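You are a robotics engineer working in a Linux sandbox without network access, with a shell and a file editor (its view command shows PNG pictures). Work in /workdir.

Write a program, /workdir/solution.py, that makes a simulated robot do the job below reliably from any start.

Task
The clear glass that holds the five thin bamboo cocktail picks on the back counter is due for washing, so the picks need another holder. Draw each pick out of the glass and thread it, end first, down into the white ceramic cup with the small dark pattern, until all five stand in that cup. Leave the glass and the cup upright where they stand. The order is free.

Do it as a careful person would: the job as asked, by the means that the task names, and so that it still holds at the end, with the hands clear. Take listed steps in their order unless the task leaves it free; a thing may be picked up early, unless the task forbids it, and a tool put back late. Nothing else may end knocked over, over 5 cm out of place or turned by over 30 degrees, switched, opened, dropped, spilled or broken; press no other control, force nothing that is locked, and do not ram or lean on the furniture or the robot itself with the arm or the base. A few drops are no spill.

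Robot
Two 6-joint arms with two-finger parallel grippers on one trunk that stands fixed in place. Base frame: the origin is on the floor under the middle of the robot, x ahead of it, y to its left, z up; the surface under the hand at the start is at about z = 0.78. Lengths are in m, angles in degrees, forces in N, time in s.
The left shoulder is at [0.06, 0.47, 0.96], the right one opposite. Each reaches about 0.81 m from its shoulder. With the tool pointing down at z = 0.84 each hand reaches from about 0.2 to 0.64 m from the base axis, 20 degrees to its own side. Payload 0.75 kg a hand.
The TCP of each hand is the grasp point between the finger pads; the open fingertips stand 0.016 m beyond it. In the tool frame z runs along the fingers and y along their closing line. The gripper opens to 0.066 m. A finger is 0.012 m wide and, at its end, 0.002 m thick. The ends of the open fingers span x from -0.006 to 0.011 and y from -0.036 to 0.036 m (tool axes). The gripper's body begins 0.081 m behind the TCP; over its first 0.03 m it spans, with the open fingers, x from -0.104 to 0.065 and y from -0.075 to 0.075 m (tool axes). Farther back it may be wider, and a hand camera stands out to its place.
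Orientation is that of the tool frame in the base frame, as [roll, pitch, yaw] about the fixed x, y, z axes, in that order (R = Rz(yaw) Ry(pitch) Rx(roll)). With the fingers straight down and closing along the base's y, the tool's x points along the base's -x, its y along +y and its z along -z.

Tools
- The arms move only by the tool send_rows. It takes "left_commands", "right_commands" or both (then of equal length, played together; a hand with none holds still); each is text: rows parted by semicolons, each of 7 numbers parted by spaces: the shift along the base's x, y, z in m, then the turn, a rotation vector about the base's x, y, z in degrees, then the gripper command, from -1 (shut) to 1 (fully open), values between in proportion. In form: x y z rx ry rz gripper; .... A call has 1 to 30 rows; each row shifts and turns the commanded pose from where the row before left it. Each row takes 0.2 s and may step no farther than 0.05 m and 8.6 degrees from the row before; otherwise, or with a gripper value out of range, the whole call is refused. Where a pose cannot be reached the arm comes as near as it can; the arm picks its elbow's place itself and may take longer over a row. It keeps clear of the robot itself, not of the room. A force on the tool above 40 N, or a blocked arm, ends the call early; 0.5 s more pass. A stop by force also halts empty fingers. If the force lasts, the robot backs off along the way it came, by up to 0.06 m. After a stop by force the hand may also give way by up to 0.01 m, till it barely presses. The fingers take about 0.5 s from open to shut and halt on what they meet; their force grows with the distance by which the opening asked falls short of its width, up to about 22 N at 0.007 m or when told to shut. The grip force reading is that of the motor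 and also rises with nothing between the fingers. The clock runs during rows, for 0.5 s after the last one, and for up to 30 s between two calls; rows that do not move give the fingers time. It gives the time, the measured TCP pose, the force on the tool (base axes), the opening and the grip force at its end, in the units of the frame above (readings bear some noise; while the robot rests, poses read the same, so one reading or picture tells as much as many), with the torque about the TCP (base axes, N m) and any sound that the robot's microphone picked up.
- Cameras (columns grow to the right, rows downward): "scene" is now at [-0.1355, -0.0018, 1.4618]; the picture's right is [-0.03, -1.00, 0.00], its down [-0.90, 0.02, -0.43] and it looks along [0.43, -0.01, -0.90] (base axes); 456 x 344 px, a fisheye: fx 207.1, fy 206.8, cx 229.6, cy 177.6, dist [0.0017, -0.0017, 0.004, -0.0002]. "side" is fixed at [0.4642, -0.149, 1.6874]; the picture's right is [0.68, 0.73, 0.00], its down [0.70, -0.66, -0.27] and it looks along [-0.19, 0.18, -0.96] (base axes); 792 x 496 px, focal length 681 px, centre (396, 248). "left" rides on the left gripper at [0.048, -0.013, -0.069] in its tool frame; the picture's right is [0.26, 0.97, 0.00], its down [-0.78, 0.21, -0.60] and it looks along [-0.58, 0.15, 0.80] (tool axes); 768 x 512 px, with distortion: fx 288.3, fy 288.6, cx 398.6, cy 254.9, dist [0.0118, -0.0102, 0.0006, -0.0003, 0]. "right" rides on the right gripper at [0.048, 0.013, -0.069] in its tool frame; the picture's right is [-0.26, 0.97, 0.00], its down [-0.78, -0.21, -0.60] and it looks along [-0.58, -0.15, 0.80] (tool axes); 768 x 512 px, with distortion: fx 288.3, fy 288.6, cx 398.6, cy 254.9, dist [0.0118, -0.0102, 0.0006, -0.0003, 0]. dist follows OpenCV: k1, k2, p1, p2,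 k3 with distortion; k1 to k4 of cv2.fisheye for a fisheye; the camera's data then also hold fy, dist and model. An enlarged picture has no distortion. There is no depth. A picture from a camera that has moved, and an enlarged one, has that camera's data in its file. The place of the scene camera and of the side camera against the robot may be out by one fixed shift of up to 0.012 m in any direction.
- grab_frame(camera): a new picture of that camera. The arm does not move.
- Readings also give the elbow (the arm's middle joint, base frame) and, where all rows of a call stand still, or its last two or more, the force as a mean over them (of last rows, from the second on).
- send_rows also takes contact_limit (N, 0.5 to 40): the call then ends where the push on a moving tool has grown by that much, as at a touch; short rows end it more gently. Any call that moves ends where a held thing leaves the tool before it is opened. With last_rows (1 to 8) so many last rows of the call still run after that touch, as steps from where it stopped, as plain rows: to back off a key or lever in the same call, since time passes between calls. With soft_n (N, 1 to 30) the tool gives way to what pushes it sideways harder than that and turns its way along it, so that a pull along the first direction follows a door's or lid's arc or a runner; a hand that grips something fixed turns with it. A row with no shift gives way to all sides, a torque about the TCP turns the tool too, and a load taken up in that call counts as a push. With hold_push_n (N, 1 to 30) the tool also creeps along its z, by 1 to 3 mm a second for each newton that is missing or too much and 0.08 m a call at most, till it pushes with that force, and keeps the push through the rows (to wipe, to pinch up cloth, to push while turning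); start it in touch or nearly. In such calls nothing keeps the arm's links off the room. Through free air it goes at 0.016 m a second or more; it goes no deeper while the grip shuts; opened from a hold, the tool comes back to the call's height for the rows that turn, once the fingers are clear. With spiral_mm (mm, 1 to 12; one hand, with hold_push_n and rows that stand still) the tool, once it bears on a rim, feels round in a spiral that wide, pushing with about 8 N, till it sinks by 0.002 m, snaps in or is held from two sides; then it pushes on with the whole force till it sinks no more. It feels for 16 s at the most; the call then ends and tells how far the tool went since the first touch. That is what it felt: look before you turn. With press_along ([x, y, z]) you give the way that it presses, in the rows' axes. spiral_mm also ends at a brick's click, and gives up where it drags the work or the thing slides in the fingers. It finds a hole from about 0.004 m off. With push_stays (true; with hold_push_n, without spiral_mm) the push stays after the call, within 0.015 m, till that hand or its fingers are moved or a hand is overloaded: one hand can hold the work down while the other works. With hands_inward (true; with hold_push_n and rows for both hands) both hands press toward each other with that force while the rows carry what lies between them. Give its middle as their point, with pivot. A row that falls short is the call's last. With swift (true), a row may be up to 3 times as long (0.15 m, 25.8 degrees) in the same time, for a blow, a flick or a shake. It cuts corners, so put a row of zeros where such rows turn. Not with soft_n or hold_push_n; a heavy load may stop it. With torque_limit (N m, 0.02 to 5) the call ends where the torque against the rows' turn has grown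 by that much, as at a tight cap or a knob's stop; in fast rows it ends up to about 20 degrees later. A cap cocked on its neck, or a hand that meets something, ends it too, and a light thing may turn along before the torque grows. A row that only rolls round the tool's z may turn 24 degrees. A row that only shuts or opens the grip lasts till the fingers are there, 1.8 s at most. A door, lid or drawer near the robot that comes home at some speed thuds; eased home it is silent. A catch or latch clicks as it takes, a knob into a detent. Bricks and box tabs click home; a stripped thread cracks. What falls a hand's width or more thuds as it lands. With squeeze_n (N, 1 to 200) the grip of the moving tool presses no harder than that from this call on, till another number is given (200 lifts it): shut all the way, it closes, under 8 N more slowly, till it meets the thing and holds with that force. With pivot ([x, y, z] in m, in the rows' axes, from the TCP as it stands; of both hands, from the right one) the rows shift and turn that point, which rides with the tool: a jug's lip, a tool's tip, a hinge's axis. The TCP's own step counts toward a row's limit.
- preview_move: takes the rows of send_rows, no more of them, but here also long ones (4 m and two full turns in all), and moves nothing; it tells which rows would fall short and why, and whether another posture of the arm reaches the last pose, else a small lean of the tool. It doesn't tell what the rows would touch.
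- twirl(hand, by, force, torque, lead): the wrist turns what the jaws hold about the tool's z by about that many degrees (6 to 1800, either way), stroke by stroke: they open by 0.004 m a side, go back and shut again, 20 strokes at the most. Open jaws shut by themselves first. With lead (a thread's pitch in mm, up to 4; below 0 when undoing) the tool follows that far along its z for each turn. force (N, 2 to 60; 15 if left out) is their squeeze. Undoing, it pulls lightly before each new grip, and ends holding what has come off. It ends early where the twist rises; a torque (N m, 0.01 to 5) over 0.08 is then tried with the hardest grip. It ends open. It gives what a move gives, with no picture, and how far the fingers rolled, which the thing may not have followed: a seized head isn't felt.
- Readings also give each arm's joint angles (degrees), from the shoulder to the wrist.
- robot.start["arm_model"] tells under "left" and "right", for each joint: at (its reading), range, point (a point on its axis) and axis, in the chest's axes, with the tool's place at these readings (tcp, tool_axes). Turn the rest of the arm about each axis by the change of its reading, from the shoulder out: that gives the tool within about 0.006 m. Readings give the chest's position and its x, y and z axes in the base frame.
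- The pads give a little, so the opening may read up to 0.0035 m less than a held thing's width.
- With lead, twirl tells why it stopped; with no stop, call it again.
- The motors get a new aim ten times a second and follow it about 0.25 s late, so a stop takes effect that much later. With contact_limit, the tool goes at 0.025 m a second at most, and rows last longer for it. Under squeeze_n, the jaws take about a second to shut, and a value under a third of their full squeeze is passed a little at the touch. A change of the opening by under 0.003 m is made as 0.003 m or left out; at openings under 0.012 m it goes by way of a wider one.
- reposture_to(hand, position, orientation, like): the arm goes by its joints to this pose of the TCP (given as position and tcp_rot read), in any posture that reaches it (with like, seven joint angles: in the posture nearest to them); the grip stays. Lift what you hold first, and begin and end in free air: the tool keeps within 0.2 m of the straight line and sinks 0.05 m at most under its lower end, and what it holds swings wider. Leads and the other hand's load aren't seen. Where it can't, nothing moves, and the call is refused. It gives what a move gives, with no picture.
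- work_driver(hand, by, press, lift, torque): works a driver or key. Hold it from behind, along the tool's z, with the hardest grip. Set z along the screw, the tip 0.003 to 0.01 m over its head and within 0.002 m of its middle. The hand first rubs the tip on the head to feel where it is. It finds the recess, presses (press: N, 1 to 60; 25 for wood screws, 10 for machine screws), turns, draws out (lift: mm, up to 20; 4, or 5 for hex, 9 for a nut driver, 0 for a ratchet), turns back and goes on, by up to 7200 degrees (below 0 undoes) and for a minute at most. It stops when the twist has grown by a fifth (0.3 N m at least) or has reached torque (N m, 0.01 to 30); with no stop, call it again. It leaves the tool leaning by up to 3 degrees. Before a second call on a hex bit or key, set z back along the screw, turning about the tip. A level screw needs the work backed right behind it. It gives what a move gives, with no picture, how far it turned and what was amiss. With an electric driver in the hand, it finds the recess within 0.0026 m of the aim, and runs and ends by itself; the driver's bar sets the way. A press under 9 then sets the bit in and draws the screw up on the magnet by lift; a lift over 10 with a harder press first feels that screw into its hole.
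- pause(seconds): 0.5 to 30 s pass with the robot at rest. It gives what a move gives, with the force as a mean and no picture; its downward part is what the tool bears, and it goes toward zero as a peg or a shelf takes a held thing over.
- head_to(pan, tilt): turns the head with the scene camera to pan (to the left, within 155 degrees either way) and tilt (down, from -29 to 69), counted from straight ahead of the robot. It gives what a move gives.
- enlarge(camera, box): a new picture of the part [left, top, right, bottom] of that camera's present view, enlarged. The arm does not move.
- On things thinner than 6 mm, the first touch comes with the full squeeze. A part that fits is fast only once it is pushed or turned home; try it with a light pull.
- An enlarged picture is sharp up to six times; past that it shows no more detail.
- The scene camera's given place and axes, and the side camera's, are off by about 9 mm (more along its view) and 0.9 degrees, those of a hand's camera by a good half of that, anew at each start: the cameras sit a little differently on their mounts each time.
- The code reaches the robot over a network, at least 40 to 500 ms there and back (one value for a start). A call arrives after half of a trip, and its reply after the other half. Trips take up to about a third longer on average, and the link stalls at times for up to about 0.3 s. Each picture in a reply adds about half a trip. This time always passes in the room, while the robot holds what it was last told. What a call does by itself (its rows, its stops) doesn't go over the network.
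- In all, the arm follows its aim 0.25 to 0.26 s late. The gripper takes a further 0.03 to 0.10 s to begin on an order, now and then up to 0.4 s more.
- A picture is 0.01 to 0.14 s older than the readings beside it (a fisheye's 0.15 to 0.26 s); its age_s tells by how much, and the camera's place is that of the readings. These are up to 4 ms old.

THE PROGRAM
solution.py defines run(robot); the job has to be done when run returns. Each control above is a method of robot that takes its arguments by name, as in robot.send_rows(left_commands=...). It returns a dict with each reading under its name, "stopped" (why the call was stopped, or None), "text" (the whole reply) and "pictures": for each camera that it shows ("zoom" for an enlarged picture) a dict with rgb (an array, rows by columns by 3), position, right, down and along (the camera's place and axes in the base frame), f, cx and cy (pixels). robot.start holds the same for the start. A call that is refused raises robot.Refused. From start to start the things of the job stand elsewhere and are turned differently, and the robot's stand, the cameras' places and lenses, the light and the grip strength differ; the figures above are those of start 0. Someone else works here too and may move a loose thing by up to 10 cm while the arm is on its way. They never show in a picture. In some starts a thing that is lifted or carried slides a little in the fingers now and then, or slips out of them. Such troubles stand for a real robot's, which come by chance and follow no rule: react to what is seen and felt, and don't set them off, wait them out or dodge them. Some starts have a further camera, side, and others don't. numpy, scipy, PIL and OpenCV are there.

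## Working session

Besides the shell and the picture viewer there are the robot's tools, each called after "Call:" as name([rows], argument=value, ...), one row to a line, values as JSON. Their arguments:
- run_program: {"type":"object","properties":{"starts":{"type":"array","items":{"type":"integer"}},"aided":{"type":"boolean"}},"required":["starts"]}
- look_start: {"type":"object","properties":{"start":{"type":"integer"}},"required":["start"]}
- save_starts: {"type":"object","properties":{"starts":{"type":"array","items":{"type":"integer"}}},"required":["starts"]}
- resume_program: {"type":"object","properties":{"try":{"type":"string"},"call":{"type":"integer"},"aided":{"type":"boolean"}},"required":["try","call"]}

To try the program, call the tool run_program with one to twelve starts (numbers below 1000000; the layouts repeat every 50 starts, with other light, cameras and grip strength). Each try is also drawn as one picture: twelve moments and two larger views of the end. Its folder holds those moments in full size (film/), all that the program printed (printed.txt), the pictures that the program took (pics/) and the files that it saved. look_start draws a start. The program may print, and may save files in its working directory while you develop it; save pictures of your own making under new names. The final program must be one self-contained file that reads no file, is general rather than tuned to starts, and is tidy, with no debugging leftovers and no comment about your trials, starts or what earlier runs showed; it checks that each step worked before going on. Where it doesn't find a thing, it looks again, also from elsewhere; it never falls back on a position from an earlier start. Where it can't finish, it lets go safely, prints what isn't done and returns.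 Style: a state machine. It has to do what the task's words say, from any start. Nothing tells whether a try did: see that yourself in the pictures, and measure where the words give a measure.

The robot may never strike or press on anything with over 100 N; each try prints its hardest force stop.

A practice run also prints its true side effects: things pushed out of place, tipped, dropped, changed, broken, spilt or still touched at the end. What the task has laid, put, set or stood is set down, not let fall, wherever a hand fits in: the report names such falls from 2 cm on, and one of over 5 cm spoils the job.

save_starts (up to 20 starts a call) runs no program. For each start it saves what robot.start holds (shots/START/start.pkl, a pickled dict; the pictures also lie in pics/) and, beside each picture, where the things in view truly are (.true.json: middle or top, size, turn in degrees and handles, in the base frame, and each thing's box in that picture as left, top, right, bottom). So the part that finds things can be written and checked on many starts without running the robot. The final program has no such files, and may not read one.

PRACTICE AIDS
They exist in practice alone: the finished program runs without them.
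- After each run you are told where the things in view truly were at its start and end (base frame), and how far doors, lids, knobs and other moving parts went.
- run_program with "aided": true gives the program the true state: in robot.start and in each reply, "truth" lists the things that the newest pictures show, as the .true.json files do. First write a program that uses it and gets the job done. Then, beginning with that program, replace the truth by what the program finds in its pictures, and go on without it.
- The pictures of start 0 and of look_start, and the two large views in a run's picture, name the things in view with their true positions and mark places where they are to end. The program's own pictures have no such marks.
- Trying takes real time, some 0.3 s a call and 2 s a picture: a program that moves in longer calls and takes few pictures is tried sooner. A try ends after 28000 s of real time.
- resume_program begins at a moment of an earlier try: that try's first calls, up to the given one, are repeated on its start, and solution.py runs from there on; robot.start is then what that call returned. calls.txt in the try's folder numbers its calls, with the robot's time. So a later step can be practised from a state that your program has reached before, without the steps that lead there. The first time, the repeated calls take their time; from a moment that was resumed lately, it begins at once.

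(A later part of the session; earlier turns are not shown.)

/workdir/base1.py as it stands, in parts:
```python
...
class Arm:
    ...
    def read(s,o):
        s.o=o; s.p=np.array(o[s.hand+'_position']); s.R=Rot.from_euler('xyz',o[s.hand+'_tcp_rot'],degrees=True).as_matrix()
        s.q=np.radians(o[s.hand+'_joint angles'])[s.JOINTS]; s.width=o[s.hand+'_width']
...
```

```bash
cd /workdir && cmp clean.py solution.py && echo "solution = final build" ; python3 - <<'E'
import glob,cv2,numpy as np
tiles=[]
for s in range(40,50):
    f=sorted(glob.glob(f'runs/022_start{s}/pics/*zoom*.png'))[-1]
    im=cv2.imread(f); h,w=im.shape[:2]
    im=cv2.resize(im[int(h*.2):int(h*.9),int(w*.15):int(w*.85)],(340,340),interpolation=cv2.INTER_AREA)
    cv2.putText(im,str(s),(5,22),0,0.8,(0,255,255),2)
    tiles.append(im)
cv2.imwrite('v/final_022.png',np.vstack([np.hstack(tiles[:5]),np.hstack(tiles[5:])]))
E
for s in 42 47; do echo "== $s"; awk '{n=$4; sub("send_rows","m",n); sub("grab_frame","G",n); sub("enlarge","Z",n); printf "%s", n} END{print ""}' runs/022_start$s/calls.txt; ls runs/022_start$s/pics | grep png | tr '\n' ' '; echo; cat runs/022_start$s/printed.txt; done; ls runs/022_start47
```

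```text
solution = final build
== 42
head_tommZmGmGmmGmGmZmmGmGmmmGZmmZmmmGmGmmGmGmZmmGmGmGmmmGZmmZmmmGmGmmGmGmZmmGmGmGmmmGZmmZmmmGmGmmGmGmZmmGmGmGmmmGZmmZmmmGmGmmGmGmZmmGmGmmmGZmmZmmmGmGmmGmGmZ
000_left.png 000_right.png 000_scene.png 000_side.png 005_zoom.png 007_left.png 010_left.png 014_right.png 016_right.png 019_zoom.png 023_left.png 025_left.png 031_left.png 032_zoom.png 036_zoom.png 041_left.png 043_left.png 048_right.png 050_right.png 053_zoom.png 057_left.png 060_left.png 062_left.png 068_left.png 069_zoom.png 073_zoom.png 078_left.png 080_left.png 084_right.png 086_right.png 089_zoom.png 093_right.png 095_right.png 098_right.png 103_right.png 104_zoom.png 107_zoom.png 112_right.png 114_right.png 118_left.png 120_left.png 123_zoom.png 127_right.png 129_right.png 131_right.png 136_right.png 137_zoom.png 140_zoom.png 145_right.png 147_right.png 151_left.png 153_left.png 155_zoom.png 159_right.png 161_right.png 166_right.png 167_zoom.png 170_zoom.png 175_right.png 177_right.png 180_left.png 182_left.png 185_zoom.png 
All 5 picks stand in the cup.
== 47
head_tommZmGmGmmGmGmZmmGmGmGmGmmmGZmGZmmZmmmGmGmmGmGmZmmGmGmmmGZmmZmmmGmGmmGmGmZmmGmGmmmGZmmGmGmmGmGmZmmGmGmGmmmGZmmGmGmmGmGmZmmGmGmmmGZmmZmmmGmGmmGmGmZmmGmGmmmGZmmZmmmGmGmmGmGmZmGmGmmGmGmZmGmGmmGmGmZ
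000_left.png 000_right.png 000_scene.png 000_side.png 005_zoom.png 007_left.png 010_left.png 014_right.png 016_right.png 019_zoom.png 023_right.png 025_right.png 028_right.png 030_right.png 035_right.png 036_zoom.png 039_right.png 040_zoom.png 044_zoom.png 049_right.png 051_right.png 055_left.png 058_left.png 060_zoom.png 064_right.png 066_right.png 072_right.png 073_zoom.png 077_zoom.png 082_right.png 084_right.png 088_left.png 090_left.png 093_zoom.png 097_right.png 099_right.png 104_right.png 105_zoom.png 109_right.png 111_right.png 115_left.png 117_left.png 119_zoom.png 123_right.png 125_right.png 127_right.png 132_right.png 133_zoom.png 136_right.png 139_right.png 142_left.png 144_left.png 147_zoom.png 150_right.png 152_right.png 157_right.png 158_zoom.png 161_zoom.png 166_right.png 168_right.png 172_left.png 174_left.png 176_zoom.png 180_right.png 182_right.png 186_right.png 187_zoom.png 191_zoom.png 195_right.png 197_right.png 201_left.png 203_left.png 205_zoom.png 208_right.png 210_right.png 213_left.png 215_left.png 217_zoom.png 220_right.png 222_right.png 225_left.png 227_left.png 229_zoom.png 
All 5 picks stand in the cup.
calls.txt
film
film.png
pics
printed.txt
solution.py
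```

View /workdir/v/final_022.png

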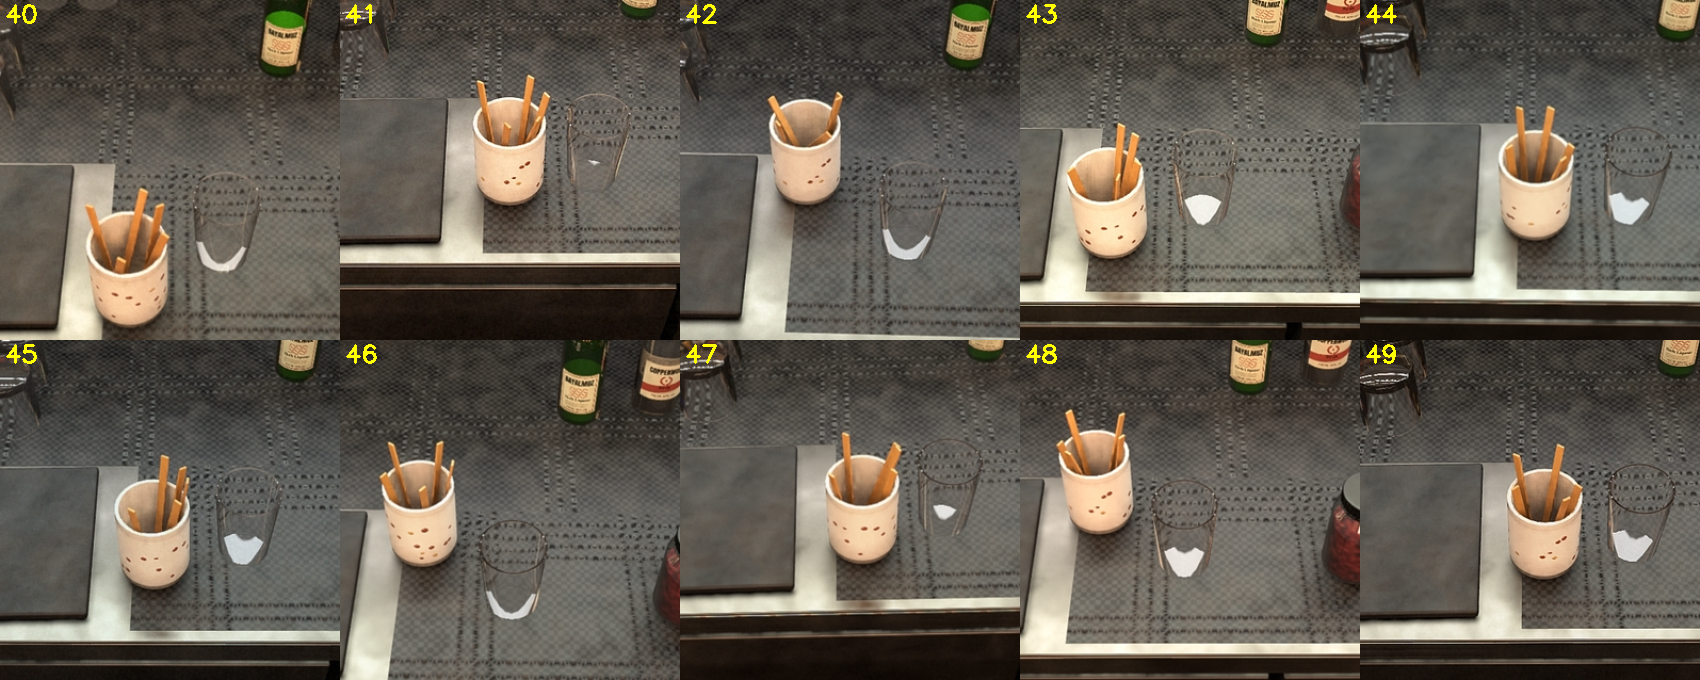

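```bash
cd /workdir && python3 - <<'E'
import cv2,numpy as np
def sheet(run,names,out,cols):
    tiles=[]
    for n in names:
        im=cv2.imread(f'runs/{run}/pics/{n}.png'); h,w=im.shape[:2]
        if 'zoom' in n: im=im[int(h*.05):int(h*.8),int(w*.15):int(w*.9)]
        else: im=im[60:420,220:580]
        im=cv2.resize(im,(380,380),interpolation=cv2.INTER_AREA)
        cv2.putText(im,n,(5,22),0,0.7,(0,255,255),2); tiles.append(im)
    while len(tiles)%cols: tiles.append(0*tiles[0])
    cv2.imwrite(out,np.vstack([np.hstack(tiles[i:i+cols]) for i in range(0,len(tiles),cols)]))
sheet('022_start47',['093_zoom','099_right','104_right','105_zoom','119_zoom','125_right','127_right','132_right','133_zoom','147_zoom','152_right','157_right','158_zoom','176_zoom','187_zoom'],'v/s47.png',5)
sheet('022_start42',['053_zoom','089_zoom','123_zoom','155_zoom','185_zoom','043_left','080_left','114_right','147_right','177_right'],'v/s42.png',5)
E
sed -n 66,128p runs/022_start47/calls.txt | tr '\n' '|' | sed 's/ s / /g; s/send_rows/m/g; s/grab_frame/G/g; s/enlarge/Z/g'; ls runs/022_start47/film
```

```text
66 118.5 m|67 118.5 G|68 122.3 m|69 125.4 m|70 125.5 G|71 127.7 m|72 127.8 G|73 131.6 m|74 131.7 Z|75 138.2 m|76 140.2 m|77 140.2 G|78 142.2 m|79 142.3 G|80 144.4 m|81 147.7 m|82 150.5 m|83 150.5 G|84 151.2 Z|85 153.9 m|86 155.5 m|87 155.6 G|88 158.3 m|89 158.3 G|90 161.9 m|91 164.9 m|92 165.0 G|93 167.2 m|94 167.3 G|95 171.0 m|96 171.1 Z|97 177.6 m|98 179.6 m|99 179.7 G|100 181.7 m|101 181.8 G|102 183.9 m|103 183.9 G|104 186.1 m|105 189.3 m|106 191.8 m|107 191.8 G|108 192.5 Z|109 195.3 m|110 197.5 m|111 197.6 G|112 200.2 m|113 200.2 G|114 203.9 m|115 206.9 m|116 207.0 G|117 209.2 m|118 209.3 G|119 212.9 m|120 213.0 Z|121 219.3 m|122 221.5 m|123 221.6 G|124 223.9 m|125 223.9 G|126 226.2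 m|127 229.4 m|128 231.2 m|00_0s.png
01_19s.png
02_49s.png
03_66s.png
04_90s.png
05_109s.png
06_140s.png
07_165s.png
08_200s.png
09_241s.png
10_301s.png
11_359s.png
```

View /workdir/v/s47.png

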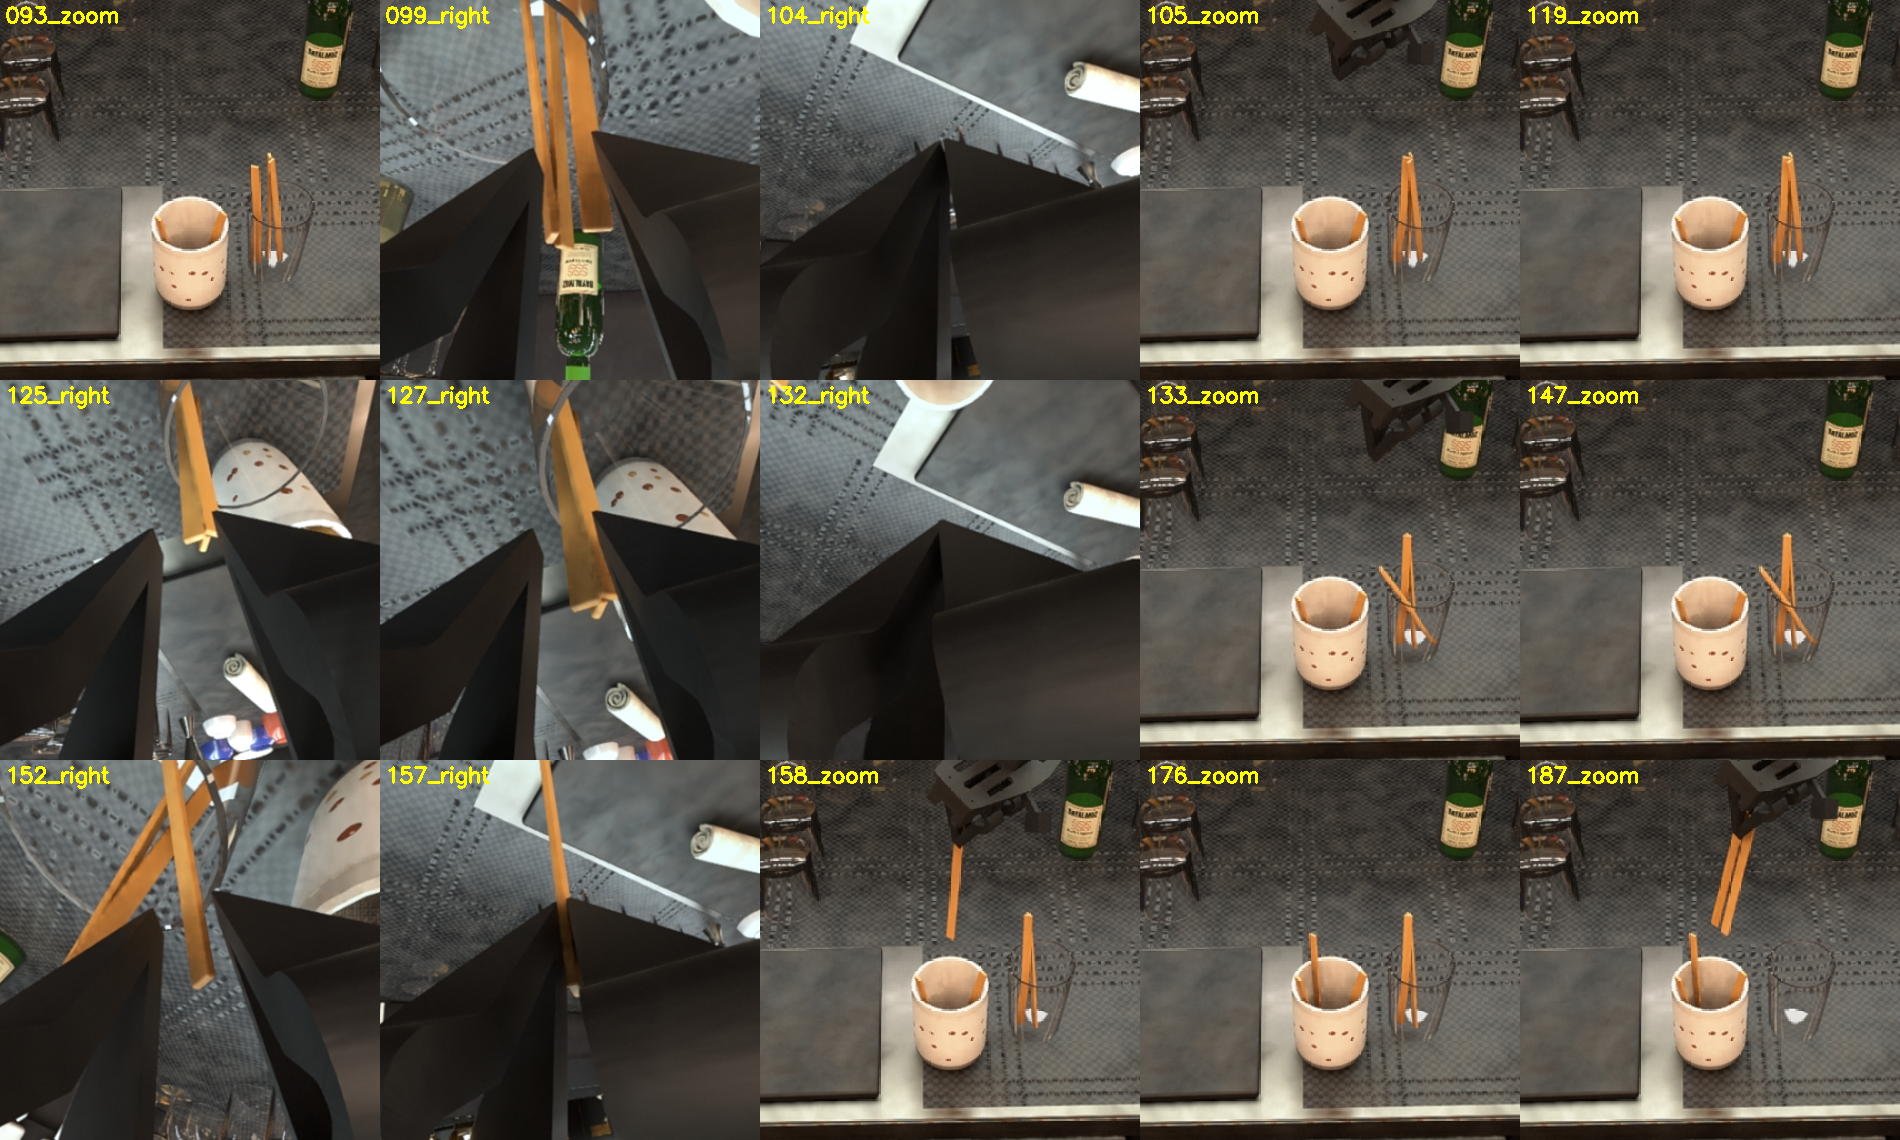

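View /workdir/v/s42.png

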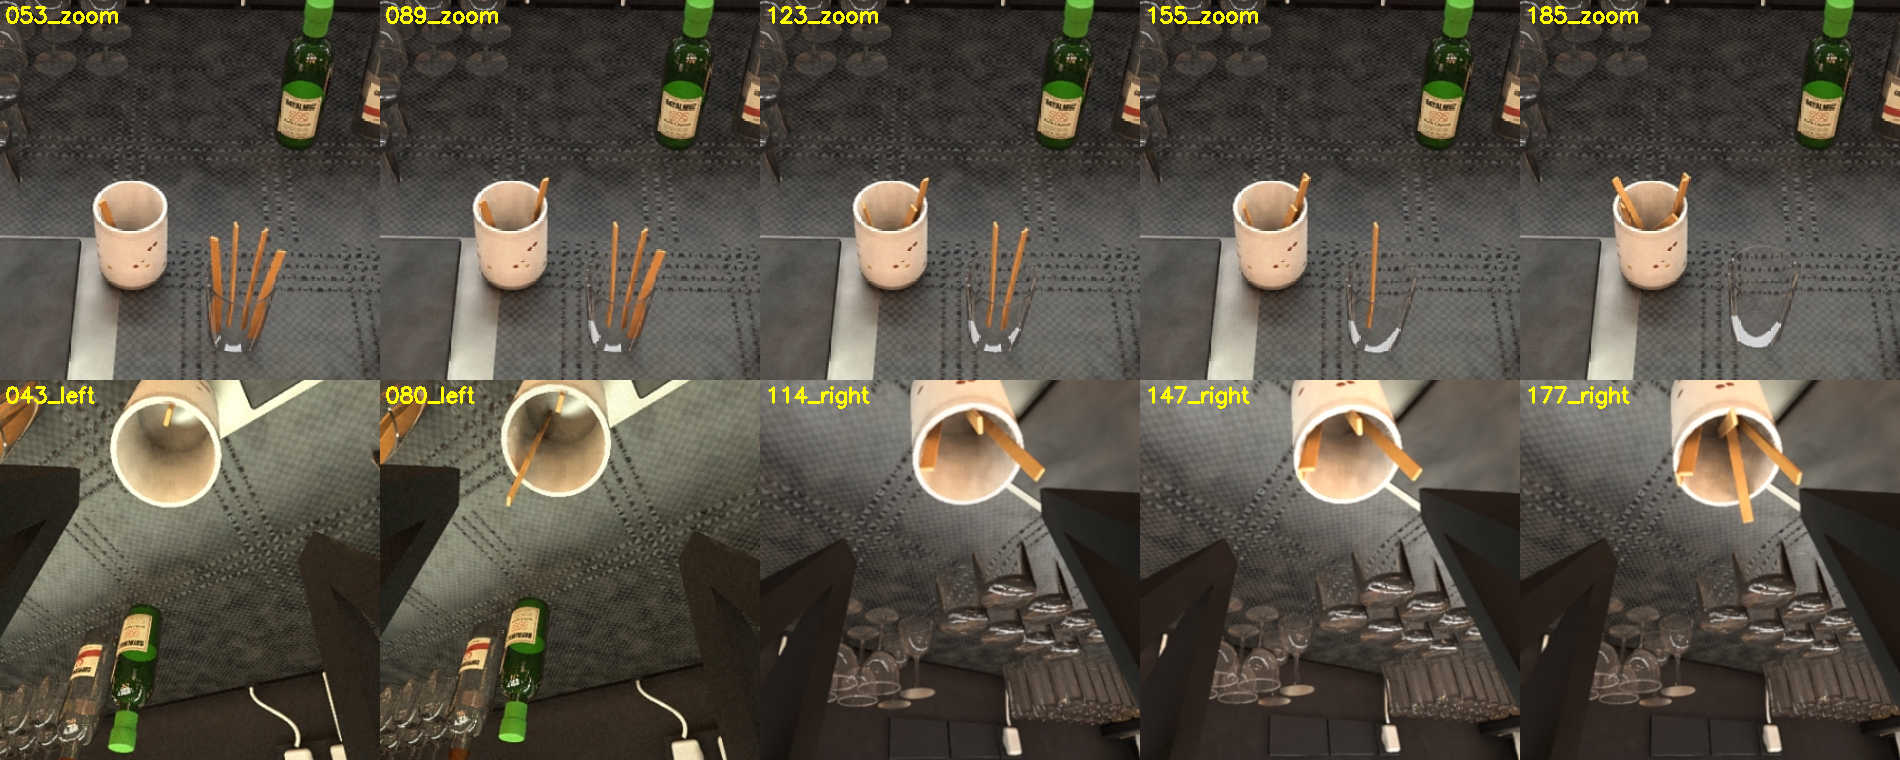

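```bash
cd /workdir && python3 - <<'E'
import glob,re
for d in sorted(glob.glob('runs/02[012]_start*')):
    s=''.join({'send_rows':'m','grab_frame':'G','enlarge':'Z'}.get(l.split()[3],'') for l in open(d+'/calls.txt'))
    carries=len(re.findall('GZ',s)); threads=len(re.findall('GZm{1,3}Z',s))
    again=len(re.findall('GZ(?=mGZ)',s)); surveys=len(re.findall('GmGmZ',s))-1
    print(d[5:], 'held-looks',carries,'re-looks',again,'threadings',threads,'empty',carries-again-threads,'surveys',surveys,
          'same' if open(d+'/solution.py').read()==open('solution.py').read() else 'DIFF')
E
grep -c "" solution.py; grep -nE "open\(|pickle|truth|trial|debug|start [0-9]" solution.py
```

```text
020_start10022 held-looks 5 re-looks 0 threadings 5 empty 0 surveys 5 same
020_start1006 held-looks 5 re-looks 0 threadings 5 empty 0 surveys 5 same
020_start11028 held-looks 5 re-looks 0 threadings 5 empty 0 surveys 6 same
020_start12029 held-looks 5 re-looks 0 threadings 5 empty 0 surveys 5 same
020_start2009 held-looks 5 re-looks 0 threadings 5 empty 0 surveys 5 same
020_start3011 held-looks 5 re-looks 0 threadings 5 empty 0 surveys 5 same
020_start4012 held-looks 5 re-looks 0 threadings 5 empty 0 surveys 5 same
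020_start5013 held-looks 5 re-looks 0 threadings 5 empty 0 surveys 5 same
020_start6016 held-looks 5 re-looks 0 threadings 5 empty 0 surveys 5 same
020_start7017 held-looks 5 re-looks 0 threadings 5 empty 0 surveys 5 same
020_start8019 held-looks 5 re-looks 0 threadings 5 empty 0 surveys 5 same
020_start9020 held-looks 5 re-looks 0 threadings 5 empty 0 surveys 5 same
021_start30 held-looks 5 re-looks 0 threadings 5 empty 0 surveys 5 same
021_start31 held-looks 5 re-looks 0 threadings 5 empty 0 surveys 5 same
021_start32 held-looks 5 re-looks 0 threadings 5 empty 0 surveys 5 same
021_start33 held-looks 5 re-looks 0 threadings 5 empty 0 surveys 5 same
021_start34 held-looks 5 re-looks 0 threadings 5 empty 0 surveys 5 same
021_start35 held-looks 6 re-looks 1 threadings 5 empty 0 surveys 5 same
021_start36 held-looks 5 re-looks 0 threadings 5 empty 0 surveys 5 same
021_start37 held-looks 5 re-looks 0 threadings 5 empty 0 surveys 6 same
021_start38 held-looks 5 re-looks 0 threadings 5 empty 0 surveys 5 same
021_start39 held-looks 6 re-looks 1 threadings 5 empty 0 surveys 5 same
022_start40 held-looks 5 re-looks 0 threadings 5 empty 0 surveys 5 same
022_start41 held-looks 5 re-looks 0 threadings 5 empty 0 surveys 5 same
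022_start42 held-looks 5 re-looks 0 threadings 5 empty 0 surveys 5 same
022_start43 held-looks 5 re-looks 0 threadings 5 empty 0 surveys 5 same
022_start44 held-looks 6 re-looks 1 threadings 5 empty 0 surveys 5 same
022_start45 held-looks 6 re-looks 1 threadings 5 empty 0 surveys 5 same
022_start46 held-looks 5 re-looks 0 threadings 5 empty 0 surveys 5 same
022_start47 held-looks 7 re-looks 1 threadings 4 empty 2 surveys 8 same
022_start48 held-looks 5 re-looks 0 threadings 5 empty 0 surveys 5 same
022_start49 held-looks 5 re-looks 0 threadings 5 empty 0 surveys 5 same
1150
505:        trials = ends + random.normal(0, spread, (600, 2, 3))
506:        trials[..., 2] = np.maximum(trials[..., 2], LYING_Z)
507:        middles, axes = trials.mean(1), unit(trials[:, 1] - trials[:, 0])
```

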